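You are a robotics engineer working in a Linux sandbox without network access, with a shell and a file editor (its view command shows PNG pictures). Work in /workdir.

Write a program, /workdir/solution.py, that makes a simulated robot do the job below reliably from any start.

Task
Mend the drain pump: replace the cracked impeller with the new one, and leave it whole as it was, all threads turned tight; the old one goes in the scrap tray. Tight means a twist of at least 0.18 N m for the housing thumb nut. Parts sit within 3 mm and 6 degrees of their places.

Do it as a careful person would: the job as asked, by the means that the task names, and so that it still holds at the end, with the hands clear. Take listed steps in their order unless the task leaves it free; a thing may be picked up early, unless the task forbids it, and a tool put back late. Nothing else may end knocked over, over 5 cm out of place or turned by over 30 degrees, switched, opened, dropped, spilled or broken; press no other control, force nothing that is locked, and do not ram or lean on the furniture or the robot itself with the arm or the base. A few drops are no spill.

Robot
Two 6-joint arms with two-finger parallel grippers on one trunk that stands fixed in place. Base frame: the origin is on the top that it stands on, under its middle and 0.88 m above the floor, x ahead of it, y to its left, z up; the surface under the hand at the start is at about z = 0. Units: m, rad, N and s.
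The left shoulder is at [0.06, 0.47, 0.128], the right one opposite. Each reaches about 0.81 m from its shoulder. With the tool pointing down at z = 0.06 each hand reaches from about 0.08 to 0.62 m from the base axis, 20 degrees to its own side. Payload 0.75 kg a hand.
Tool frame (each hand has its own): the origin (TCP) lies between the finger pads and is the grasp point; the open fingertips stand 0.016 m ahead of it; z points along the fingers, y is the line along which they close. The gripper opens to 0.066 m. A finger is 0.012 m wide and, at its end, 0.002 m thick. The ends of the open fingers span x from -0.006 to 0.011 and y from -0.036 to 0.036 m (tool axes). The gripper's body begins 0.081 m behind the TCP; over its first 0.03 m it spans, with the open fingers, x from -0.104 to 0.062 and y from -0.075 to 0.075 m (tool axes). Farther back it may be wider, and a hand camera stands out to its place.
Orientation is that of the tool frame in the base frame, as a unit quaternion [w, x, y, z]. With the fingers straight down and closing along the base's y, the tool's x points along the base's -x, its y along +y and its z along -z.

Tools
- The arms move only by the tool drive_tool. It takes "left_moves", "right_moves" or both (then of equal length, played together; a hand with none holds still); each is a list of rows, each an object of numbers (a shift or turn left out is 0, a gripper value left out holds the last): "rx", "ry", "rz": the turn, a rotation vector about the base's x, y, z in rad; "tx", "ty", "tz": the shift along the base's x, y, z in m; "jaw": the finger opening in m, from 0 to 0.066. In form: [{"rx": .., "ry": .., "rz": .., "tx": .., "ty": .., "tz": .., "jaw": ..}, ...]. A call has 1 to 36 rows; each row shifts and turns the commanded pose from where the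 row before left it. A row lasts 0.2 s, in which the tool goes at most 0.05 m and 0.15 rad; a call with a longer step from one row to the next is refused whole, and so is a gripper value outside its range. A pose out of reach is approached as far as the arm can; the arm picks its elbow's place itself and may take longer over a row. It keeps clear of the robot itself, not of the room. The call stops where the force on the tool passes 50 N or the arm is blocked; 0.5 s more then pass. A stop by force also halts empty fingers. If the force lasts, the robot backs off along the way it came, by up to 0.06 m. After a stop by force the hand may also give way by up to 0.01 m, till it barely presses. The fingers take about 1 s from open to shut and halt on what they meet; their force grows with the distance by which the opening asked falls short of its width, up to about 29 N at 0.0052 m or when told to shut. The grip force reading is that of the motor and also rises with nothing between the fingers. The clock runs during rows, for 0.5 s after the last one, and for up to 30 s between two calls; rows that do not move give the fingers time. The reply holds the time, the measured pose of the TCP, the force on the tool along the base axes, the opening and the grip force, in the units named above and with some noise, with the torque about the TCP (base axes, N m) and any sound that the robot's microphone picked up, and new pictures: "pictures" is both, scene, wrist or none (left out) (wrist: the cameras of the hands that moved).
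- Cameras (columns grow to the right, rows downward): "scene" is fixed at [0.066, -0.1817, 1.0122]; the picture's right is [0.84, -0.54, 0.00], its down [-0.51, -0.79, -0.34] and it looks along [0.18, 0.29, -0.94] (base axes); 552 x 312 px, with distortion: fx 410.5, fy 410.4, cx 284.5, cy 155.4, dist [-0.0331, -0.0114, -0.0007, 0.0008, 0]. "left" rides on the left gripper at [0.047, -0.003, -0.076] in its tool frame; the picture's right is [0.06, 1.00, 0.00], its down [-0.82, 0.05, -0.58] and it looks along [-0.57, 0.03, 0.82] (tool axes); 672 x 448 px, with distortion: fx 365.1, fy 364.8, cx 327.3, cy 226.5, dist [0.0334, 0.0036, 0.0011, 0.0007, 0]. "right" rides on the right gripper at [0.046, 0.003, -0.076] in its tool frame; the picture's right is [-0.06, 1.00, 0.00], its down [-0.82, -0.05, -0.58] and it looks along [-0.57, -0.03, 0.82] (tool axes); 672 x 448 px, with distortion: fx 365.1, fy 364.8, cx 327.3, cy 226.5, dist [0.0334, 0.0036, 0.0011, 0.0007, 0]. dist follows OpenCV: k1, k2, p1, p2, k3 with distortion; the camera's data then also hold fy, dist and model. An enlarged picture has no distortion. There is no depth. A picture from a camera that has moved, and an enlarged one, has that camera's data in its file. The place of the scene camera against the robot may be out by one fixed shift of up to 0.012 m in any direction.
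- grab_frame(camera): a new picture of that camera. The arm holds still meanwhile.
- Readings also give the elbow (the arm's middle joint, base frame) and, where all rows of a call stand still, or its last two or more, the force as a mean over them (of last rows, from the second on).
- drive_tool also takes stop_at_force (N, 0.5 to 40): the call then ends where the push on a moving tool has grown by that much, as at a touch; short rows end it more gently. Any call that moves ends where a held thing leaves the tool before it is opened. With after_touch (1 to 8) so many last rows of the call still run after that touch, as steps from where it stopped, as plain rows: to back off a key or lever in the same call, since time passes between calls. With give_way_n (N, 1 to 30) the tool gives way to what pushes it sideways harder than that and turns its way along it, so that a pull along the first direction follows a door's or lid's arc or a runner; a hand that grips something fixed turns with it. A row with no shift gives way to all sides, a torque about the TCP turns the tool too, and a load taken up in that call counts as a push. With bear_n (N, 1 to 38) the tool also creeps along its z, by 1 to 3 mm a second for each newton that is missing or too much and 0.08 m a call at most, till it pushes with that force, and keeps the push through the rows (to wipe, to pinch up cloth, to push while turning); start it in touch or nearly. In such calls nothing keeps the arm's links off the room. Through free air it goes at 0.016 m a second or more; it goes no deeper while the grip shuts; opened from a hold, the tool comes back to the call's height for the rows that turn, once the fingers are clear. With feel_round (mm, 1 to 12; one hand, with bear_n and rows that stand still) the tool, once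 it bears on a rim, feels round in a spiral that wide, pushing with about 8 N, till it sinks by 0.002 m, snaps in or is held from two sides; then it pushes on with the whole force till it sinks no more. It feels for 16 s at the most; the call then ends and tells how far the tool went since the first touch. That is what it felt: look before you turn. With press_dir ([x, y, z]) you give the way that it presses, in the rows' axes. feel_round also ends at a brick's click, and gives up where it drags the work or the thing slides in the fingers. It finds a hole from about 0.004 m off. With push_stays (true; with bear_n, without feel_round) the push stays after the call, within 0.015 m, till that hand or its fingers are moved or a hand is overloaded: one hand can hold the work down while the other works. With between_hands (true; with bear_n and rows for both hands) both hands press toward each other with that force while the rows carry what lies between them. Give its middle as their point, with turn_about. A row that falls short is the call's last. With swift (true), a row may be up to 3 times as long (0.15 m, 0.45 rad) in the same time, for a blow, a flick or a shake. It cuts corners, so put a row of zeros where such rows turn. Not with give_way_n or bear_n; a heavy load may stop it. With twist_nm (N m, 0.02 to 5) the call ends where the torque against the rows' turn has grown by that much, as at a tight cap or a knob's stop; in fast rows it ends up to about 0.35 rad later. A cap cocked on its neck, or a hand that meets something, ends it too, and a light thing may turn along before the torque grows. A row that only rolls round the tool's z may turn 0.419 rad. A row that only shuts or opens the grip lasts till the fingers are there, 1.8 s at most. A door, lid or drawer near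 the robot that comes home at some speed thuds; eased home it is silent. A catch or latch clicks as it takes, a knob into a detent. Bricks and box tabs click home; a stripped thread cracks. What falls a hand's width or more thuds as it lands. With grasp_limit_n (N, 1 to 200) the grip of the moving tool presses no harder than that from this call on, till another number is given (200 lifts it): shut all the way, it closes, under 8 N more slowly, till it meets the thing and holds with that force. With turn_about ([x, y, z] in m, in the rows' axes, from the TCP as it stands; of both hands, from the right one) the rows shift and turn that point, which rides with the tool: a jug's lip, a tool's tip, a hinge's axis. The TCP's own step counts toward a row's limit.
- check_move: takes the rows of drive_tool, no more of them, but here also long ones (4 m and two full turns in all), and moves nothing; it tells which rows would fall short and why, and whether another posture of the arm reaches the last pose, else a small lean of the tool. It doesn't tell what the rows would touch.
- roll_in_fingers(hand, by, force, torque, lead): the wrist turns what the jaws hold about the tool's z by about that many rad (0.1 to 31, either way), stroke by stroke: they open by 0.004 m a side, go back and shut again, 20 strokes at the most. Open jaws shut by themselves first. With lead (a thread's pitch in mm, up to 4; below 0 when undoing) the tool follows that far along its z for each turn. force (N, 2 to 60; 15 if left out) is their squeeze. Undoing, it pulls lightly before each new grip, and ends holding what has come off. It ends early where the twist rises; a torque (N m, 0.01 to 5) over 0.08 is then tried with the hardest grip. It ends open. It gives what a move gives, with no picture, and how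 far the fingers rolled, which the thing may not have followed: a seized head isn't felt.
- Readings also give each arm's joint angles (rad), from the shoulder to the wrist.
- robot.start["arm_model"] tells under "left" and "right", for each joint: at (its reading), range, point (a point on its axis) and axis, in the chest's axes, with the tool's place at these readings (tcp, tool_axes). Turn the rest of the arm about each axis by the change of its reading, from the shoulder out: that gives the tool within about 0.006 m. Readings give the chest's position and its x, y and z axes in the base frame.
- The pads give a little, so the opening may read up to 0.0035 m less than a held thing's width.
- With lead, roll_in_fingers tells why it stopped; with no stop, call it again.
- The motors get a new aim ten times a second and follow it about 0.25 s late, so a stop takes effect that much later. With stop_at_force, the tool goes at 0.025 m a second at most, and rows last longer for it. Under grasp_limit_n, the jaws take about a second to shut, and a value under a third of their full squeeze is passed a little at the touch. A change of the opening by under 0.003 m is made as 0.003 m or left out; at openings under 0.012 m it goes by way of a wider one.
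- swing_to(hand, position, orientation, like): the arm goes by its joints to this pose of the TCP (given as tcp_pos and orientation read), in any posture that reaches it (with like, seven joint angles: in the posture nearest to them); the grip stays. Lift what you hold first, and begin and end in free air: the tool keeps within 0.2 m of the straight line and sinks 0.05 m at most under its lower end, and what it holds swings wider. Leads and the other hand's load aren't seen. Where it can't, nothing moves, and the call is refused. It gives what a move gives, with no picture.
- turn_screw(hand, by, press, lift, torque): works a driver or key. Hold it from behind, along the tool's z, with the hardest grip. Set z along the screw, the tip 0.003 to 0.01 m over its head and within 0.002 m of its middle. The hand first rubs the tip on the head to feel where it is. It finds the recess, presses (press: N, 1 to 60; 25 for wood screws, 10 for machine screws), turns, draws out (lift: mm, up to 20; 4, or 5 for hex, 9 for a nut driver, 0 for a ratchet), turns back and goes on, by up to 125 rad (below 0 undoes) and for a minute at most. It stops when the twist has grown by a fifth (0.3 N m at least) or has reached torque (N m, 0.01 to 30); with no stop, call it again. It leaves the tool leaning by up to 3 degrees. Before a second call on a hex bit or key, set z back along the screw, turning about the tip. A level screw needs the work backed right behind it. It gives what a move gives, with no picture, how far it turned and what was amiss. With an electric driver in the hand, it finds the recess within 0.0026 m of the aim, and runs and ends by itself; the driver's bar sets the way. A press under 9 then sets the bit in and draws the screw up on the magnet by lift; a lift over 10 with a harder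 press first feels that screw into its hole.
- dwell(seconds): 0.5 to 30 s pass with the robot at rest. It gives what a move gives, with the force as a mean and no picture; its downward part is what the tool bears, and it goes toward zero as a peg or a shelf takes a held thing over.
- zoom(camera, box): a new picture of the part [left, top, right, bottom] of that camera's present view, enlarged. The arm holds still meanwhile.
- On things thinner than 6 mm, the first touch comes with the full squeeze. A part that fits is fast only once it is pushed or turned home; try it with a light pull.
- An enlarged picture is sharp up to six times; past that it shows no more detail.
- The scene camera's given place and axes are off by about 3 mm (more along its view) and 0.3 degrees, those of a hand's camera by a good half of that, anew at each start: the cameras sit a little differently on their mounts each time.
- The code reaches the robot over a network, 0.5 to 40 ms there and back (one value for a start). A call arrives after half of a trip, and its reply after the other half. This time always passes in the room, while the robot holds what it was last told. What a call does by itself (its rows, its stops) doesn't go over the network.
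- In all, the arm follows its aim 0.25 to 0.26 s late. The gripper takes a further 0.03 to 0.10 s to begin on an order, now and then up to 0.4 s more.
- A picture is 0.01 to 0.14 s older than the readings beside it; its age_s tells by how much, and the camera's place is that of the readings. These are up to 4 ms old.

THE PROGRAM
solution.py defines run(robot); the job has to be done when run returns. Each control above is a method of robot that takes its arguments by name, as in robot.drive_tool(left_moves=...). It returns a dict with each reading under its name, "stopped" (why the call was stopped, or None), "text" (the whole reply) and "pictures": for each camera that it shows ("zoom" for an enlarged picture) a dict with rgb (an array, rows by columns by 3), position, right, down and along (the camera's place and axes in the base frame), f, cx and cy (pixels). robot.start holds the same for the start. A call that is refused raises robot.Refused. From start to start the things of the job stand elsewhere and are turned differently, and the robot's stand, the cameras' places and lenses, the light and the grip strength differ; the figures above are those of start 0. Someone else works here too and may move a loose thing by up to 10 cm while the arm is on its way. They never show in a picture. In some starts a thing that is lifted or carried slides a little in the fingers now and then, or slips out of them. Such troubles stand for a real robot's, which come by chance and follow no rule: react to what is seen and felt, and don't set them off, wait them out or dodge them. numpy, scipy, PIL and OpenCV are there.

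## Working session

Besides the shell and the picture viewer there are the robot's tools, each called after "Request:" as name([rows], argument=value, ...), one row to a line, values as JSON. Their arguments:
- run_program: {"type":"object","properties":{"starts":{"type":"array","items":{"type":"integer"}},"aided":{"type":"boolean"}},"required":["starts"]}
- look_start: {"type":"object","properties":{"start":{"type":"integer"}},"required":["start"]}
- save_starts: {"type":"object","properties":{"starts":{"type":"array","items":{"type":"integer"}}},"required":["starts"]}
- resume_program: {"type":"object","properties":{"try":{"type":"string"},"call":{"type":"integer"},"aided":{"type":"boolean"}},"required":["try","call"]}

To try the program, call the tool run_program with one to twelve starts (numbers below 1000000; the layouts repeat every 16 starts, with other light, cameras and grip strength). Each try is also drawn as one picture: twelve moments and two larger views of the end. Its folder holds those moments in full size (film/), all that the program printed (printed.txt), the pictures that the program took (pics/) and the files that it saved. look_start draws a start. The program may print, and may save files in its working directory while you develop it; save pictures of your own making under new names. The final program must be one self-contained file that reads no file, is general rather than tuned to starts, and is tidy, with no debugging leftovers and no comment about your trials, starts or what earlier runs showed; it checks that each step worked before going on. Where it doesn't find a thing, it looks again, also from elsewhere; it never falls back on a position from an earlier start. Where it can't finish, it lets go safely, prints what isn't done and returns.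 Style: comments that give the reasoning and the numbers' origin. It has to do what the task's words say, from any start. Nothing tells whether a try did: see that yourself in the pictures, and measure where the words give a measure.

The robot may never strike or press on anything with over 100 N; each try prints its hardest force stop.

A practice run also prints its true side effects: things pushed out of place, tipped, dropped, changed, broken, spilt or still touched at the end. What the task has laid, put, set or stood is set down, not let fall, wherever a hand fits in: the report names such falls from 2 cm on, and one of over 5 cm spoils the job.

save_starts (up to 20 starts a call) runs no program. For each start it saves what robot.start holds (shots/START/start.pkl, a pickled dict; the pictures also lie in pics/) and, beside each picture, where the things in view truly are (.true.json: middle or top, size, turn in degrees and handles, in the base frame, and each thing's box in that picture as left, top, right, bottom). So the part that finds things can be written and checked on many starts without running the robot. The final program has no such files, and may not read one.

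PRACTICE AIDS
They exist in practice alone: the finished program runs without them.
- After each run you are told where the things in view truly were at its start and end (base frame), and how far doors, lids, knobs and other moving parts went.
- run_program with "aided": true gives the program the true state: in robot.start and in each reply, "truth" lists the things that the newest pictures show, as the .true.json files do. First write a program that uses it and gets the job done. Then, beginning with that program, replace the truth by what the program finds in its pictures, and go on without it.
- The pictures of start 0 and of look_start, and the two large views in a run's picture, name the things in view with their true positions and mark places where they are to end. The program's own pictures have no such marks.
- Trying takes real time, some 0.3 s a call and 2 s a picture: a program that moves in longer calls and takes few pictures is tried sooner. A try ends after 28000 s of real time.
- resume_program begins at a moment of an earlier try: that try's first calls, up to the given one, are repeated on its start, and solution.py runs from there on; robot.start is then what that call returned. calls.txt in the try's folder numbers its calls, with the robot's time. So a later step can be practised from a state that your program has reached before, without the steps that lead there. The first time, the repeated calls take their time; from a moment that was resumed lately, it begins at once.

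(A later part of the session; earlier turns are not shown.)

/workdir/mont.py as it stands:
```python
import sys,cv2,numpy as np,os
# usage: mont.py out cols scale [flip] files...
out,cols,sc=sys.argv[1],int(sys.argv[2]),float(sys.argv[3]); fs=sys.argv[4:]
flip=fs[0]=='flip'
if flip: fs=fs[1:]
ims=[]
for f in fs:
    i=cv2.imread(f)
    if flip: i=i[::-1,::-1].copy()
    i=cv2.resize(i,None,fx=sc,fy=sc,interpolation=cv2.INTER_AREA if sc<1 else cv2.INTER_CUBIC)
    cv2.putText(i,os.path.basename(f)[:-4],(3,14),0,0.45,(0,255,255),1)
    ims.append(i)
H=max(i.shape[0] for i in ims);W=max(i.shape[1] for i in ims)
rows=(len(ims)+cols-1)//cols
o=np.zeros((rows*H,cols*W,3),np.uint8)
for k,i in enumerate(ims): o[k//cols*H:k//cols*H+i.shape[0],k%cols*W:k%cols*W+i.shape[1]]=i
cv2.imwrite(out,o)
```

Request:
resume_program(try="022_start2", call=421, aided=true)

```text
start 2: the program ran to its end; ended at 1637 s after 599 calls; force stops 0; side effects: none; picture: runs/024_start2/film.png
truly, at the start (base frame, m): pump housing middle [0.21, 0.079, 0.119], turned -90.0 degrees; new impeller middle [0.327, 0.081, 0.018], turned -90.0 degrees; housing thumb nut middle [0.231, 0.126, 0.102], turned -90.0 degrees; housing thumb nut middle [0.23, 0.032, 0.102], turned -90.0 degrees; cracked impeller middle [0.23, 0.079, 0.107], turned -90.0 degrees; drainer scrap top [0.244, -0.081, 0.01], turned -90.0 degrees; scrap tray middle [0.244, -0.081, 0.019], turned -90.0 degrees; drain pump motor middle [0.23, 0.079, 0.058], turned -90.0 degrees; sponge middle [0.448, -0.05, 0.55]; order card middle [0.44, 0.057, 0.536], turned 180.0 degrees; drain pump work board middle [0.315, 0.038, 0.0], turned -90.0 degrees; counter zero key middle [0.485, -0.171, 0.027], slid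 to -0.0 (shut 0.0, open 0.003); token counter switch middle [0.478, -0.206, 0.023], turned to -0.0 degrees (shut 0.0, open 40.0); drain pump leaflet middle [0.586, 0.206, 0.127], turned -90.0 degrees; token counter weighing pan middle [0.564, -0.153, 0.079], slid to 0.0 (shut -0.002, open 0.024); ink pad middle [0.599, -0.069, 0.542], turned -90.0 degrees
truly, at the end (base frame, m): pump housing middle [0.209, 0.078, 0.119], turned -90.0 degrees; new impeller middle [0.23, 0.078, 0.107], turned -31.0 degrees; housing thumb nut middle [0.23, 0.125, 0.102], turned -101.0 degrees; housing thumb nut middle [0.23, 0.031, 0.102], turned 152.0 degrees; cracked impeller middle [0.229, -0.079, 0.022], turned -15.0 degrees; drainer scrap top [0.245, -0.084, 0.01], turned -90.0 degrees; ticket printer switch middle [0.451, -0.495, 0.072], turned to 40.0 degrees (shut 0.0, open 40.0); print key middle [0.494, -0.453, 0.093], slid to -0.0 (shut 0.0, open 0.003); wash card middle [0.221, -0.511, -0.005], turned -175.0 degrees; wash card middle [0.351, -0.502, -0.005], turned -98.0 degrees; ticket printer lid middle [0.569, -0.454, 0.095], turned to -0.0 degrees (shut 0.0, open 100.0); token counter switch middle [0.478, -0.206, 0.023], turned to -0.0 degrees (shut 0.0, open 40.0); ticket roll middle [0.57, -0.454, 0.058], turned 90.0 degrees; drain pump motor middle [0.23, 0.078, 0.058], turned -90.0 degrees; counter zero key middle [0.485, -0.171, 0.027], slid to -0.0 (shut 0.0, open 0.003); sealer time dial middle [0.525, 0.547, 0.021], turned to 120.0 degrees (shut 0.0, open 180.0)
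truly, parts that move: counter zero key slides from 0 (shut) to 3 (open) mm: -0 at the start, -0 to -0 on the way, -0 at the end; token counter switch turns from 0 (shut) to 40 (open) degrees: -0 at the start, -0 to -0 on the way, -0 at the end; token counter weighing pan slides from -2 (shut) to 24 (open) mm: 0 at the start, 0 to 0 on the way, 0 at the end; ticket printer switch turns from 0 (shut) to 40 (open) degrees: 40 at the start, 40 to 40 on the way, 40 at the end; print key slides from 0 (shut) to 3 (open) mm: -0 at the start, -0 to -0 on the way, -0 at the end; ticket printer lid turns from 0 (shut) to 100 (open) degrees: -0 at the start, -0 to -0 on the way, -0 at the end; sealer time dial turns from 0 (shut) to 180 (open) degrees: 120 at the start, 120 to 120 on the way, 120 at the end
The left thumb nut is down to -0.2 mm and took 0.26 N m.
The right thumb nut is down to 1.0 mm and took 0.26 N m.
The pump is mended.
```

```bash
cd /workdir; grep -E "##|PRINT" runs/024_start2/log.txt | sed "s/\[('housing thumb.*//" | cut -c1-330
```

```text
[421 797] ## CHECKPOINT 6 put_on housing
[421 797] ## plan housing left [388. 325.  51.] yaw -1 lean 0 | [235.  87. 145.] yaw 18 lean 0 |
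[433 811] ## grip housing 0.0304
[438 817] ## hold housing [ -2.4   0.8 -57.7] yaw -17.3 tilt 1.4
[445 825] ## hold housing [ -2.4   0.8 -57.7] yaw -17.4 tilt 1.3
[460 837] ## lower False [ 0.1  0.2 -0.1] [-0.7 -0.7 -0.1] -0.5
[461 837] ## hold housing [ -2.4   0.8 -57.7] yaw -17.3 tilt 1.3
[471 848] ## lower True [ 0.5  0.4 -3.8] [ 0.2 -0.2 -0.1] 10.2
[473 849] ## hold housing [ -2.4   0.8 -57.6] yaw -17.2 tilt 1.4
[477 853] ## CHECKPOINT 7 fasten left thumb nut
[477 853] ## plan left thumb nut left [295. 372.  16.] yaw -30 lean 0 | [232. 130. 116.] yaw -90 lean 0 |
[487 865] ## grip left thumb nut 0.0241
[492 871] ## hold left thumb nut [ -2.6   0.2 -22.9] yaw 111.1 tilt 0.6
[500 881] ## hold left thumb nut [ -2.7   0.1 -22.8] yaw 114.7 tilt 0.4
[520 897] ## lower False [-0.7 -0.5 -0.1] [-0.7 -0.5  0.2] 0.2
[521 897] ## hold left thumb nut [ -2.9   0.1 -22.8] yaw 117.0 tilt 1.6
[524 900] ## lower True [-1.  -0.7 -9.6] [ 0.2 -0.  -0.2] 13.2
[526 900] ## hold left thumb nut [ -2.8   0.  -22.7] yaw 117.6 tilt 2.1
[543 913] ## gap left thumb nut 6.65 
[549 935] ## gap left thumb nut 4.84 
[555 957] ## gap left thumb nut 4.05 
[563 981] ## gap left thumb nut 3.18 
[569 1004] ## gap left thumb nut 2.27 
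[575 1026] ## gap left thumb nut 1.48 
[585 1051] ## gap left thumb nut 0.53 
[589 1073] ## gap left thumb nut -0.25 
[600 1085] ## torque 0.22 [(0.04, -0.1), (0.02, -0.1), (0.05, -0.1), (0.03, -0.1), (0.03, 0.1), (0.31, -0.6), (0.39, -0.9), (0.27, -0.8), (0.19, -0.8), (0.15, -0.7), (0.04, -0.5)]
[608 1090] ## gap left thumb nut -0.2 
[620 1104] ## torque 0.24 [(0.04, -0.3), (0.02, -0.3), (0.06, -0.3), (0.05, -0.3), (-0.03, -0.3), (0.18, -0.8), (0.32, -1.1), (0.43, -1.4), (0.3, -0.9), (0.21, -0.8), (0.19, -0.8), (0.03, -0.6)]
[626 1106] ## gap left thumb nut -0.17 
[639 1121] ## torque 0.26 [(0.06, -0.4), (0.05, -0.4), (0.03, -0.4), (0.05, -0.4), (0.14, -0.3), (0.23, -1.0), (0.22, -0.5), (0.31, -0.9), (0.45, -1.0), (0.32, -0.7), (0.24, -0.7), (0.21, -0.5), (0.01, -0.6)]
[643 1123] ## gap left thumb nut -0.22 
[643 1123] PRINT The left thumb nut is down to -0.2 mm and took 0.26 N m.
[643 1123] ## CHECKPOINT 8 fasten right thumb nut
[643 1123] ## plan right thumb nut right [ 316. -249.   17.] yaw 39 lean 0 | [233.  42. 116.] yaw 90 lean 0 |
[655 1140] ## grip right thumb nut 0.0238
[660 1146] ## hold right thumb nut [ -4.8   0.1 -22.5] yaw -89.2 tilt 0.5
[668 1156] ## hold right thumb nut [ -4.8   0.1 -22.4] yaw -89.3 tilt 0.5
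[689 1174] ## lower True [-0.6 -1.9 -4.9] [-0.8  0.9  0.3] 7.5
[690 1174] ## hold right thumb nut [ -4.9   0.1 -22.3] yaw -89.4 tilt 0.6
[713 1192] ## lower True [-0.6  0.2 -1.1] [-0.   0.4 -0. ] 10.0
[714 1192] ## hold right thumb nut [ -4.9   0.2 -22.4] yaw -90.0 tilt 1.4
[717 1196] ## lower True [ -0.5   0.3 -10.8] [-0.3  0.1 -0. ] 14.3
[719 1197] ## hold right thumb nut [ -5.    0.3 -22.3] yaw -90.4 tilt 2.4
[746 1216] ## gap right thumb nut 7.83 
[758 1242] ## gap right thumb nut 6.08 
[764 1263] ## gap right thumb nut 5.16 
[770 1283] ## gap right thumb nut 4.36 
[774 1304] ## gap right thumb nut 3.46 
[792 1334] ## gap right thumb nut 2.58 
[800 1356] ## gap right thumb nut 1.77 
[804 1376] ## gap right thumb nut 1.41 
[812 1399] ## gap right thumb nut 1.14 
[826 1428] ## gap right thumb nut 1.08 
[836 1440] ## torque 0.23 [(0.11, 0.2), (0.1, 0.2), (0.06, 0.2), (0.05, 0.2), (0.05, 0.1), (0.45, 1.0), (0.33, 0.8), (0.26, 0.7), (0.21, 0.5), (0.12, 0.6)]
[852 1450] ## gap right thumb nut 1.01 
[862 1462] ## torque 0.22 [(0.08, -0.2), (0.07, -0.2), (0.1, -0.2), (0.1, -0.2), (0.11, -0.3), (0.43, 0.8), (0.31, 0.5), (0.24, 0.4), (0.23, 0.4), (0.09, 0.4)]
[864 1462] ## gap right thumb nut 1.03 
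[874 1474] ## torque 0.27 [(0.06, 0.1), (0.07, 0.1), (0.1, 0.1), (0.08, 0.1), (0.06, -0.1), (0.51, 0.9), (0.36, 0.5), (0.28, 0.5), (0.23, 0.4), (0.05, 0.2)]
[878 1475] ## gap right thumb nut 0.99 
[888 1487] ## torque 0.26 [(0.07, -0.0), (0.09, -0.2), (0.08, -0.2), (0.09, -0.2), (0.06, -0.2), (0.5, 0.6), (0.35, 0.4), (0.28, 0.3), (0.25, 0.2), (0.07, 0.2)]
[890 1487] ## gap right thumb nut 1.0 
[890 1487] PRINT The right thumb nut is down to 1.0 mm and took 0.26 N m.
[890 1487] ## CHECKPOINT 9 keep_scrapped cracked impeller
[947 1549] ## found scrap tray [611.5 207.3   5.8] yaw 83.3 tilt 3.7 [('scrap tray', [0.244, -0.082, 0.019], -90.0, 0)]
[952 1556] ## found cracked impeller [244.7 -77.8   5.3] yaw 10.4 tilt 1.0 [('new impeller', [0.23, 0.078, 0.107], -31.0, 0), ('cracked impeller', [0.243, -0.084, 0.022], -81.0, 0)]
[963 1567] ## found scrap tray [606.3 207.1   9.2] yaw 83.0 tilt 3.7 [('scrap tray', [0.244, -0.082, 0.019], -90.0, 0)]
[963 1567] ## plan cracked impeller left [245. -76.  38.] yaw -90 lean 16 | [605. 208.  46.] yaw -37 lean 15 |
[978 1584] ## grip cracked impeller 0.0115
[1003 1611] ## found scrap tray [228.8 -67.9   4.6] yaw 88.1 tilt 11.1 [('scrap tray', [0.244, -0.082, 0.019], -90.0, 0)]
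[1011 1625] ## lower True [ -0.8   0.2 -33.2] [0.1 0.3 0. ] 9.1
[1015 1628] PRINT The pump is mended.
```

View /workdir/runs/024_start2/film.png

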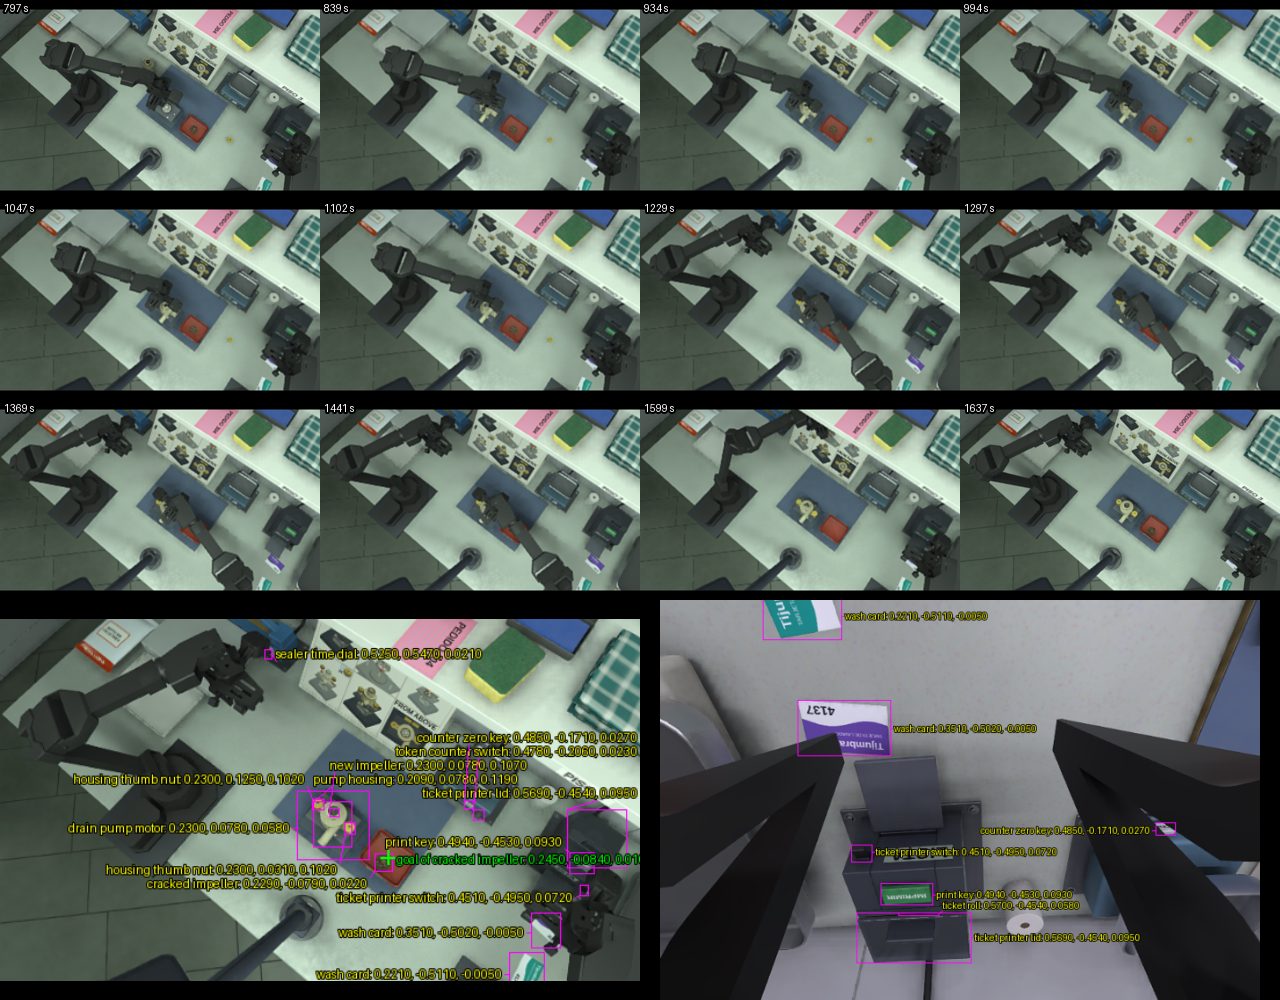

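```bash
cd /workdir && awk -F'[][ ]' '$2>=660 && $2<=750' runs/024_start2/log.txt | cut -c1-125 | sed "s/\[('housing.*//"; grep "## gap right" runs/022_start2/log.txt | cut -c1-50; grep -E "fit.*tray" runs/024_start2/log.txt | cut -c1-100
```

```text
[660 1146]   fit v253 nut 0.95 [ 313.9 -250.2   18.3] yaw -51.3 tilt 0.6  0.0s
[660 1146] ## hold right thumb nut [ -4.8   0.1 -22.5] yaw -89.2 tilt 0.5
[661 1148]    go r  [ 0.  0. 50.] [0. 0. 0.] -> [-0.2 -1.5 -2.4] [-0.5  0.3  0.1] F -2.1 w 0.0238 
[662 1150]    go r  [  0.    0.  101.5] [0. 0. 0.] -> [-0.7 -0.4 -0.2] [-0.   0.1  0. ] F -4.1 w 0.0238 
[663 1153]    go r  [-81.9 287.2  -0.1] [-1.1 -0.2 51.8] -> [-0.3  0.4  2. ] [-0.5  0.1  0.1] F -4.4 w 0.0238 
[664 1155]    go r  [ -0.3   0.4 -41.4] [-0.5  0.1  0.1] -> [ 0.8  0.6 -2.8] [-0.1  0.  -0.1] F 1.6 w 0.0238 
[665 1155]   fit v254 pump 0.82 [231.8  85.8  86.2] yaw 0.6 tilt 0.3  0.3s
[665 1155]    err r [ 0.6 12.3  1. ] [ 1.7 -0.8  1.5]
[666 1156]    go r  [ -0.1   0.3 -13.5] [ 0.  -0.3 -0. ] -> [ 2.6 -0.2 -1.1] [-0.1 -0.3 -0.2] F 2.1 w 0.0238 
[667 1156]   fit v255 pump 0.84 [232.7  86.1  86.8] yaw 0.4 tilt 0.1  0.3s
[667 1156]    err r [ 0.4 12.2  1. ] [ 1.7 -0.8  1.6]
[668 1156]   fit v256 nut 0.92 [230.1  39.  120.1] yaw 0.7 tilt 0.2  0.0s
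[668 1156] ## hold right thumb nut [ -4.8   0.1 -22.4] yaw -89.3 tilt 0.5
[669 1156]   fit v257 pump 0.82 [232.5  86.1  87.4] yaw 0.6 tilt 0.1  0.3s
[669 1156]    err r [ 0.3 12.2  0.6] [ 1.6 -0.7  1.5]
[670 1159]    go r  [  2.9   0.1 -11.8] [ 0.1 -0.2 -0.1] -> [1.4 0.4 3.6] [ 0.2  0.1 -0.1] F 5.6 w 0.0238 
[671 1159]   fit v258 pump 0.77 [232.9  85.8  86.4] yaw 0.4 tilt 0.2  0.3s
[671 1159]    err r [-0.1 12.4  1.1] [ 1.4 -0.6  1.6]
[672 1161]    go r [1, 3, 4, 5] [1.7 0.2 3. ] [ 0.3  0.2 -0.2] -> [ 0.8  0.7 -0.9] [0.2 0.7 0.1] F -4.0 w 0.0238 
[673 1161]   fit v259 pump 0.82 [232.1  86.   86.9] yaw 0.5 tilt 0.2  0.2s
[673 1161]    err r [ 0.4 12.2  0.9] [ 1.5 -0.8  1.6]
[674 1162]    go r [3, 4, 5] [ 0.3  0.9 -0.6] [-0.1  0.6  0. ] -> [-0.3 -0.9  0.9] [-0.5  0.7  0.1] F 1.7 w 0.0238 
[675 1162]   fit v260 pump 0.77 [232.8  86.   86.6] yaw 0.4 tilt 0.0  0.2s
[675 1162]    err r [ 0.1 12.2  1.1] [ 1.5 -0.8  1.7]
[676 1163]    go r [3, 4, 5] [-0.1 -0.9  0.7] [-0.5  0.8  0.1] -> [ 0.1 -0.2  2.9] [-0.4  0.7 -0.1] F 1.5 w 0.0238 
[677 1163]   fit v261 pump 0.81 [232.4  86.   87.1] yaw 0.6 tilt 0.1  0.3s
[677 1163]    err r [ 0.1 12.2  0.9] [ 1.4 -0.7  1.5]
[678 1165]    go r [1, 3, 4, 5] [ 0.2 -0.2  3.1] [-0.3  0.7  0.1] -> [ 0.5  1.4 -1. ] [-0.4  1.  -0. ] F -1.1 w 0.0238 
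[679 1165]   fit v262 pump 0.80 [232.4  86.   86.8] yaw 0.3 tilt 0.2  0.2s
[679 1165]    err r [ 0.4 12.2  1. ] [ 1.5 -0.5  1.6]
[680 1166]    go r [3, 4, 5] [ 0.2  1.4 -1.1] [-0.2  0.8 -0.1] -> [ 0.   0.9 -1.1] [-0.4  0.8  0.1] F -0.1 w 0.0238 
[681 1166]   fit v263 pump 0.78 [232.5  85.9  86.9] yaw 0.5 tilt 0.1  0.2s
[681 1166]    err r [ 0.3 12.3  0.9] [ 1.5 -0.5  1.6]
[682 1168]    go r [3, 4, 5] [ 0.1  0.9 -1.1] [-0.4  0.9  0.2] -> [-0.   0.7 -1.2] [-0.4  0.9 -0. ] F -2.0 w 0.0238 
[683 1168]   fit v264 pump 0.78 [232.6  85.9  86.8] yaw 0.3 tilt 0.2  0.2s
[683 1168]    err r [ 0.4 12.2  0.8] [ 1.6 -0.7  1.7]
[684 1169]    go r [3, 4, 5] [-0.1  0.7 -1. ] [-0.6  0.8 -0.1] -> [ 0.1  1.  -1. ] [-0.6  0.8  0.3] F -3.0 w 0.0238 
[685 1169]   fit v265 pump 0.78 [232.5  86.1  86.9] yaw 0.6 tilt 0.2  0.3s
[685 1169]    err r [ 0.3 12.3  0.8] [ 1.5 -0.5  1.6]
[686 1170]    go r [1, 3, 4, 5] [ 0.1  1.  -3. ] [-0.4  0.9  0.3] -> [-0.3 -1.2  0.3] [-0.6  0.9 -0.4] F 1.7 w 0.0238 
[687 1172]    go r [1, 3, 4, 5] [-0.3 -1.2 -3. ] [-0.6  0.9 -0.4] -> [-0.5 -1.8 -2.2] [-0.7  0.9 -0.1] F 7.9 w 0.0238 
[688 1173]    go r [1, 3, 4, 5] [-0.5 -1.8 -3. ] [-0.7  0.9 -0.1] -> [-0.5 -1.8 -3. ] [-0.7  0.9 -0.1] F 11.5 w 0.0238 
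[689 1174]    go r [1, 3, 4, 5] [-0.5 -1.8 -5. ] [-0.7  0.9 -0.1] -> [-0.6 -1.9 -5. ] [-0.8  0.9  0.3] F 7.5 w 0.0238 
[689 1174] ## lower True [-0.6 -1.9 -4.9] [-0.8  0.9  0.3] 7.5
[690 1174]   fit v266 nut 0.92 [233.5  40.8 104.8] yaw -0.0 tilt 1.2  0.0s
[690 1174] ## hold right thumb nut [ -4.9   0.1 -22.3] yaw -89.4 tilt 0.6
[691 1174]   fit v267 pump 0.77 [232.6  85.8  86.6] yaw 0.6 tilt 0.1  0.3s
[691 1174]    err r [ 0.1 12.3  1. ] [ 1.5 -0.7  1.5]
[692 1176]    go r  [-0.5 -2.   3.8] [-0.9  1.   0.6] -> [ 0.5 -1.2  1.8] [-0.1  0.1 -0.5] F -3.0 w 0.0238 
[693 1176]   fit v268 pump 0.76 [232.5  86.3  86.9] yaw 0.6 tilt 0.1  0.2s
[693 1176]    err r [ 0.  11.9  0.9] [ 1.5 -0.7  1.4]
[694 1178]    go r [3, 4, 5] [ 0.7 -0.9  0.9] [-0.1  0.1 -0.3] -> [-0.4 -1.5  2.3] [-0.3  0.4 -0. ] F 2.3 w 0.0238 
[695 1178]   fit v269 pump 0.76 [232.5  85.6  87. ] yaw 0.3 tilt 0.1  0.3s
[695 1178]    err r [ 0.2 12.4  0.8] [ 1.5 -0.7  1.5]
[696 1179]    go r [1, 3, 4, 5] [-0.6 -2.   2.4] [-0.2  0.3 -0.1] -> [-0.3 -0.5 -2.1] [-0.3  0.4  0.4] F 1.6 w 0.0238 
[697 1179]   fit v270 pump 0.79 [232.4  86.1  86.6] yaw 0.3 tilt 0.1  0.3s
[697 1179]    err r [ 0.5 12.2  0.9] [ 1.6 -0.7  1.7]
[698 1180]    go r [1, 3, 4, 5] [-0.6 -0.3 -2.2] [-0.4  0.4  0.1] -> [-0.8 -0.4  1.6] [-0.4  0.4 -0. ] F 2.0 w 0.0238 
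[699 1180]   fit v271 pump 0.74 [232.8  86.   87.1] yaw 0.7 tilt 0.2  0.2s
[699 1180]    err r [-0.  12.4  0.8] [ 1.5 -0.5  1.5]
[700 1182]    go r [1, 3, 4, 5] [-0.3 -0.5  1.7] [-0.2  0.4  0.2] -> [ 0.3  0.4 -1.3] [-0.3  0.4  0.2] F 1.0 w 0.0238 
[701 1182]   fit v272 pump 0.79 [232.4  86.2  86.5] yaw 0.4 tilt 0.1  0.2s
[701 1182]    err r [ 0.1 12.   0.9] [ 1.5 -0.7  1.6]
[702 1183]    go r [3, 4, 5] [ 0.1  0.7 -1.4] [-0.5  0.4  0. ] -> [ 0.9  1.5 -0.8] [-0.3  0.3 -0.1] F -1.8 w 0.0238 
[703 1183]   fit v273 pump 0.80 [232.5  85.6  86.8] yaw 0.5 tilt 0.1  0.3s
[703 1183]    err r [ 0.2 12.4  1. ] [ 1.6 -0.6  1.6]
[704 1185]    go r [3, 4, 5] [ 0.9  1.1 -0.9] [-0.3  0.2 -0. ] -> [ 0.7 -0.2 -0.9] [-0.6  0.2  0.1] F 2.5 w 0.0238 
[705 1185]   fit v274 pump 0.78 [232.3  86.   86.8] yaw 0.4 tilt 0.1  0.2s
[705 1185]    err r [ 0.3 12.4  1. ] [ 1.5 -0.6  1.6]
[706 1186]    go r [3, 4, 5] [ 0.5 -0.2 -0.9] [-0.6  0.3  0. ] -> [-0.8  0.5  0.5] [-0.4  0.6  0.1] F 2.1 w 0.0238 
[707 1186]   fit v275 pump 0.79 [232.7  86.1  86.8] yaw 0.5 tilt 0.0  0.2s
[707 1186]    err r [-0.  12.3  1. ] [ 1.4 -0.6  1.6]
[708 1187]    go r [3, 4, 5] [-0.5  0.6  0.5] [-0.4  0.6  0.2] -> [0.3 0.7 0.6] [-0.4  0.5 -0.2] F 1.3 w 0.0238 
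[709 1187]   fit v276 pump 0.81 [232.3  85.9  86.8] yaw 0.6 tilt 0.1  0.2s
[709 1187]    err r [ 0.1 12.4  1.1] [ 1.5 -0.5  1.4]
[710 1189]    go r [1, 3, 4, 5] [ 0.2  0.6 -3. ] [-0.3  0.4 -0. ] -> [-0.5  0.7  2.3] [ 0.1  0.4 -0. ] F 1.3 w 0.0238 
[711 1190]    go r [1, 3, 4, 5] [-0.5  0.7 -3. ] [ 0.1  0.4 -0. ] -> [-0.5  0.2 -1.9] [0.1 0.4 0.1] F 5.9 w 0.0238 
[712 1191]    go r [1, 3, 4, 5] [-0.5  0.2 -3. ] [0.1 0.4 0.1] -> [-0.6  0.2 -3. ] [-0.   0.4 -0. ] F 6.2 w 0.0238 
[713 1192]    go r [1, 3, 4, 5] [-0.6  0.2 -5. ] [-0.   0.4 -0. ] -> [-0.6  0.2 -5. ] [-0.   0.4 -0. ] F 10.0 w 0.0238 
[713 1192] ## lower True [-0.6  0.2 -1.1] [-0.   0.4 -0. ] 10.0
[714 1192]   fit v277 nut 0.93 [233.3  38.7 100.9] yaw -0.0 tilt 0.7  0.0s
[714 1192] ## hold right thumb nut [ -4.9   0.2 -22.4] yaw -90.0 tilt 1.4
[715 1192]   fit v278 pump 0.73 [232.7  86.1  86.8] yaw 0.3 tilt 0.1  0.3s
[715 1192]    err r [ 0.1 12.2  1. ] [ 1.5 -0.6  1.6]
[716 1195]    go r  [-0.4  0.4 -3. ] [ 0.5 -0.4  0.3] -> [-0.5  0.4 -2.9] [-0.1  0.  -0. ] F 4.2 w 0.0238 
[717 1196]    go r  [-0.5  0.4 -5. ] [-0.1  0.  -0. ] -> [-0.5  0.3 -5. ] [-0.3  0.1 -0. ] F 14.3 w 0.0238 
[717 1196] ## lower True [ -0.5   0.3 -10.8] [-0.3  0.1 -0. ] 14.3
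[719 1197]   fit v279 nut 0.93 [233.2  38.6 100.7] yaw 0.1 tilt 0.6  0.0s
[719 1197] ## hold right thumb nut [ -5.    0.3 -22.3] yaw -90.4 tilt 2.4
[720 1197]   fit v280 pump 0.74 [232.4  86.   86.7] yaw 0.5 tilt 0.1  0.2s
[720 1197]    err r [ 0.1 12.3  1.1] [ 1.5 -0.6  1.6]
[723 1200]    go r  [-0.5 -0.7 30. ] [0. 0. 0.] -> [0.6 1.1 5.2] [ 0.6 -0.2 -0.5] F -3.1 w 0.036 
[724 1202]    go r  [ 1.   1.3 15.1] [-0.7  0.7 -0.4] -> [-0.5  0.1  1.9] [0.1 0.1 0. ] F -3.3 w 0.042 
[725 1202]   fit v281 pump 0.83 [232.1  85.4  87.1] yaw 0.6 tilt 0.0  0.3s
[725 1202]    err r [ 0.4 12.9  0.9] [ 1.5 -0.5  1.4]
[726 1204]    go r  [ -0.8  -0.5 -12.9] [0.1 0.  0.2] -> [-0.3  1.6  2.3] [ 0.6 -0.1  0. ] F 2.7 w 0.042 
[727 1204]   fit v282 pump 0.81 [232.6  86.   86.9] yaw 0.5 tilt 0.1  0.3s
[727 1204]    err r [ 0.3 12.8  0.7] [ 1.5 -0.6  1.4]
[728 1204]   fit v283 pump 0.81 [232.5  86.   86.9] yaw 0.3 tilt 0.1  0.3s
[728 1204]    err r [ 0.4 12.8  0.8] [ 1.5 -0.5  1.6]
[729 1206]    go r  [ -0.2   1.6 -22.5] [ 0.6 -0.1 -0.2] -> [ 0.4  0.8 -1.6] [0.3 0.  0. ] F 2.7 w 0.042 
[730 1206]   fit v284 pump 0.77 [232.7  86.1  86.9] yaw 0.4 tilt 0.0  0.2s
[730 1206]    err r [ 0.2 12.7  0.7] [ 1.5 -0.5  1.6]
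[731 1207]    go r [1, 3, 4, 5] [ 0.5  0.9 -1.6] [ 0.4  0.  -0. ] -> [0.2 0.3 4.9] [ 0.7  0.  -0. ] F -1.8 w 0.042 
[732 1207]   fit v285 pump 0.73 [232.5  86.3  86.8] yaw 0.5 tilt 0.2  0.3s
[732 1207]    err r [ 0.2 12.5  0.9] [ 1.5 -0.3  1.7]
[733 1209]    go r [1, 3, 4, 5] [0.2 0.6 4.7] [ 0.8 -0.  -0.1] -> [ 0.  -0.3 -1.3] [-0.   0.2 -0.1] F 0.5 w 0.042 
[734 1209]   fit v286 pump 0.79 [232.5  85.8  86.6] yaw 0.5 tilt 0.2  0.3s
[734 1209]    err r [ 0.3 12.5  1. ] [ 1.6 -0.5  1.7]
[735 1209]   fit v287 pump 0.79 [232.5  86.   86.8] yaw 0.5 tilt 0.0  0.2s
[735 1209]    err r [ 0.2 12.5  1. ] [ 1.6 -0.5  1.6]
[736 1210]    go r  [ 0.  -1.3 -5.8] [-0.3  0.2 -0. ] -> [ 1.2  1.3 -0.1] [ 0.4 -0.1 -0. ] F 3.0 w 0.042 
[737 1210]   fit v288 pump 0.76 [232.4  86.   87.2] yaw 0.5 tilt 0.2  0.3s
[737 1210]    err r [ 0.3 12.5  0.7] [ 1.5 -0.4  1.6]
[738 1212]    go r [3, 4, 5] [1.2 1.2 0.1] [ 0.5 -0.   0. ] -> [0.7 1.6 1.5] [0.6 0.  0. ] F -0.9 w 0.042 
[739 1212]   fit v289 pump 0.73 [232.3  85.9  86.8] yaw 0.8 tilt 0.3  0.2s
[739 1212]    err r [ 0.1 12.5  0.6] [ 1.3 -0.6  1.2]
[740 1213]    go r [1, 3, 4, 5] [0.9 1.6 1.6] [0.4 0.3 0.4] -> [ 0.  -1.4 -1.5] [-0.6  0.6 -0.3] F -0.5 w 0.042 
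[741 1213]   fit v290 pump 0.79 [232.6  86.1  86.5] yaw 0.2 tilt 0.2  0.2s
[741 1213]    err r [ 0.3 12.4  0.9] [ 1.5 -0.5  1.6]
[742 1215]    go r [1, 3, 4, 5] [-0.2 -1.3 -1.8] [-0.6  0.4 -0.6] -> [-0.9 -0.7 -1.7] [-0.5  0.6  0.1] F 1.6 w 0.042 
[743 1215]   fit v291 pump 0.78 [232.6  85.9  86.8] yaw 0.5 tilt 0.1  0.2s
[743 1215]    err r [ 0.2 12.5  0.9] [ 1.6 -0.6  1.5]
[744 1216]    go r [1, 3, 4, 5] [-0.8 -0.7 -1.6] [-0.6  0.6  0.1] -> [-0.4 -0.4  1.1] [-0.2  0.4  0.3] F 1.9 w 0.042 
[745 1216]   fit v292 pump 0.75 [232.7  86.1  86.7] yaw 0.3 tilt 0.3  0.3s
[745 1216]    err r [ 0.2 12.5  1.1] [ 1.6 -0.4  1.7]
[746 1216]   fit v293 nut 0.95 [233.5  38.8 101.6] yaw 0.1 tilt 0.8  0.0s
[746 1216] ## gap right thumb nut 7.83 
[749 1236]   fit v294 pump 0.74 [232.4  86.1  87.2] yaw 0.4 tilt 0.2  0.2s
[749 1236]    err r [ 0.2 12.5  0.8] [ 1.5 -0.3  1.8]
[750 1238]    go r [1, 3, 4, 5] [-0.2  0.1  1.7] [0.3 0.2 0.9] -> [0.6 1.2 1.7] [0.6 0.1 0.1] F -1.6 w 0.0325 
[149 344] ## gap right thumb nut 0.46 [('housing t
[170 379] ## gap right thumb nut 1.21 [('housing t
[177 404] ## gap right thumb nut 2.05 [('housing t
[188 429] ## gap right thumb nut 3.09 [('housing t
[197 454] ## gap right thumb nut 3.71 [('housing t
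[206 481] ## gap right thumb nut 4.63 [('housing t
[225 514] ## gap right thumb nut 5.49 [('housing t
[230 536] ## gap right thumb nut 6.43 [('housing t
[237 561] ## gap right thumb nut 6.39 [('housing t
[246 587] ## gap right thumb nut 6.42 [('housing t
[895 1494]   fit v351 tray 0.42 [ 491.4 -125.7   10.9] yaw -0.7 tilt 2.6  0.1s
[896 1494]   fit v352 tray 0.44 [347.  -86.1  -9.5] yaw 0.6 tilt 3.4  0.1s
[897 1494]   fit v353 tray 0.34 [575.2  85.7  16.6] yaw -76.4 tilt 3.1  0.1s
[900 1498]   fit v355 tray 0.40 [338.8 -85.9  -1. ] yaw -0.1 tilt 5.8  0.1s
[901 1498]   fit v356 tray 0.47 [ 509.  -127.8    0.7] yaw 1.1 tilt 2.2  0.1s
[902 1498]   fit v357 tray 0.32 [ 583.5 -127.3   27.9] yaw 91.4 tilt 3.7  0.1s
[906 1507]   fit v359 tray 0.40 [533.5  84.3  -1.7] yaw -0.2 tilt 1.2  0.1s
[907 1507]   fit v360 tray 0.42 [578.5 203.6 -15.6] yaw -82.4 tilt 4.6  0.1s
[908 1507]   fit v361 tray 0.28 [ 567.2 -151.    35.7] yaw 87.9 tilt 3.5  0.1s
[912 1515]   fit v363 tray 0.27 [ 604.6 -145.1   15.7] yaw -89.5 tilt 1.7  0.1s
[913 1515]   fit v364 tray 0.36 [ 496.2 -159.2    3.4] yaw 2.0 tilt 0.2  0.1s
[914 1515]   fit v365 tray 0.36 [ 326.5 -228.1   80.6] yaw -84.2 tilt 20.5  0.1s
[918 1523]   fit v367 tray 0.38 [504.5  80.9  14.1] yaw 2.5 tilt 6.6  0.1s
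[919 1523]   fit v368 tray 0.33 [516.9 188.7  13.8] yaw -89.1 tilt 3.8  0.1s
[920 1523]   fit v369 tray 0.33 [337.2 -90.2 -18.7] yaw -1.7 tilt 6.5  0.1s
[924 1530]   fit v371 tray 0.41 [ 613.4 -140.9   12. ] yaw -0.6 tilt 2.7  0.1s
[925 1530]   fit v372 tray 0.50 [333.3 -93.    6.7] yaw 1.6 tilt 5.3  0.1s
[926 1530]   fit v373 tray 0.40 [ 506.7 -160.2   25.9] yaw 1.2 tilt 1.2  0.1s
[930 1536]   fit v375 tray 0.44 [593.5  84.1   2.6] yaw 86.8 tilt 1.9  0.1s
[931 1536]   fit v376 tray 0.33 [132.  466.7 -76.8] yaw 0.3 tilt 25.0  0.1s
[932 1536]   fit v377 tray 0.28 [196.  172.   11.1] yaw -0.5 tilt 3.7  0.1s
[935 1541]   fit v379 tray 0.50 [538.   82.6   4.1] yaw 83.3 tilt 9.3  0.1s
[936 1541]   fit v380 tray 0.37 [524.7 193.3  -9.7] yaw -3.3 tilt 5.5  0.1s
[937 1541]   fit v381 tray 0.44 [396.1 283.6  30.3] yaw -0.6 tilt 2.1  0.1s
[940 1545]   fit v383 tray 0.42 [549.7 170.  -12.3] yaw 71.9 tilt 4.3  0.1s
[941 1545]   fit v384 tray 0.32 [381.1 299.5  28.7] yaw -2.7 tilt 7.7  0.1s
[942 1545]   fit v385 tray 0.32 [509.8 361.2   2.2] yaw -89.1 tilt 0.9  0.1s
[945 1549]   fit v387 tray 0.33 [505.2 350.3   8.9] yaw 2.7 tilt 6.0  0.1s
[946 1549]   fit v388 tray 0.35 [402.6 284.3   9.4] yaw 89.4 tilt 1.0  0.1s
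[947 1549]   fit v389 tray 0.56 [611.5 207.3   5.8] yaw 83.3 tilt 3.7  0.1s
[956 1563]   fit v394 tray 0.44 [567.3  79.1   1.2] yaw 82.9 tilt 6.2  0.1s
[957 1563]   fit v395 tray 0.36 [408.6 288.1  10. ] yaw 1.7 tilt 4.0  0.1s
[958 1563]   fit v396 tray 0.38 [521.3 193.4  -5.2] yaw -4.6 tilt 7.6  0.1s
[961 1567]   fit v398 tray 0.33 [507.  349.7   7.3] yaw 2.4 tilt 5.5  0.1s
[962 1567]   fit v399 tray 0.33 [393.7 303.2  41.8] yaw -3.4 tilt 10.0  0.1s
[963 1567]   fit v400 tray 0.55 [606.3 207.1   9.2] yaw 83.0 tilt 3.7  0.1s
[987 1597]   fit v408 tray 0.36 [597.7 222.7   7.6] yaw 90.9 tilt 20.0  0.1s
[991 1603]   fit v410 tray 0.40 [591.3 211.3 -36.1] yaw -19.9 tilt 8.0  0.1s
[992 1603]   fit v411 tray 0.43 [613.8 229.1  16.5] yaw -90.3 tilt 2.7  0.1s
[993 1603]   fit v412 tray 0.17 [345.1 104.5  26.4] yaw -0.9 tilt 8.3  0.1s
[996 1606]   fit v414 tray 0.30 [342.2 181.7  50. ] yaw 1.7 tilt 12.4  0.1s
[997 1606]   fit v415 tray 0.23 [361.9 284.9   8.8] yaw 112.6 tilt 37.8  0.1s
[998 1606]   fit v416 tray 0.92 [511.   80.5 -58.2] yaw -1.2 tilt 53.1  0.1s
[1001 1611]   fit v418 tray 0.37 [338.3 -96.9 -27.5] yaw -4.2 tilt 14.2  0.1s
[1002 1611]   fit v419 tray 0.43 [594.1 106.3  -9.2] yaw -91.1 tilt 1.8  0.1s
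[1003 1611]   fit v420 tray 0.82 [228.8 -67.9   4.6] yaw 88.1 tilt 11.1  0.1s
```

```bash
cd /workdir/runs/024_start2 && python3 ../../mont.py /tmp/m.png 2 1 v416.jpg v420.jpg v292.jpg v293.jpg; cd ..; grep -h -E "fit v[0-9]+ tray" 02[0-2]*/log.txt | awk '{print $6}' | sort | tr '\n' ' '
```

```text
0.69 0.73 0.78 0.79 0.80 0.80 0.80 0.81 0.82 0.82 0.83 0.84 0.84 0.85 0.85 0.87 0.88 0.90 0.91 0.93 
```

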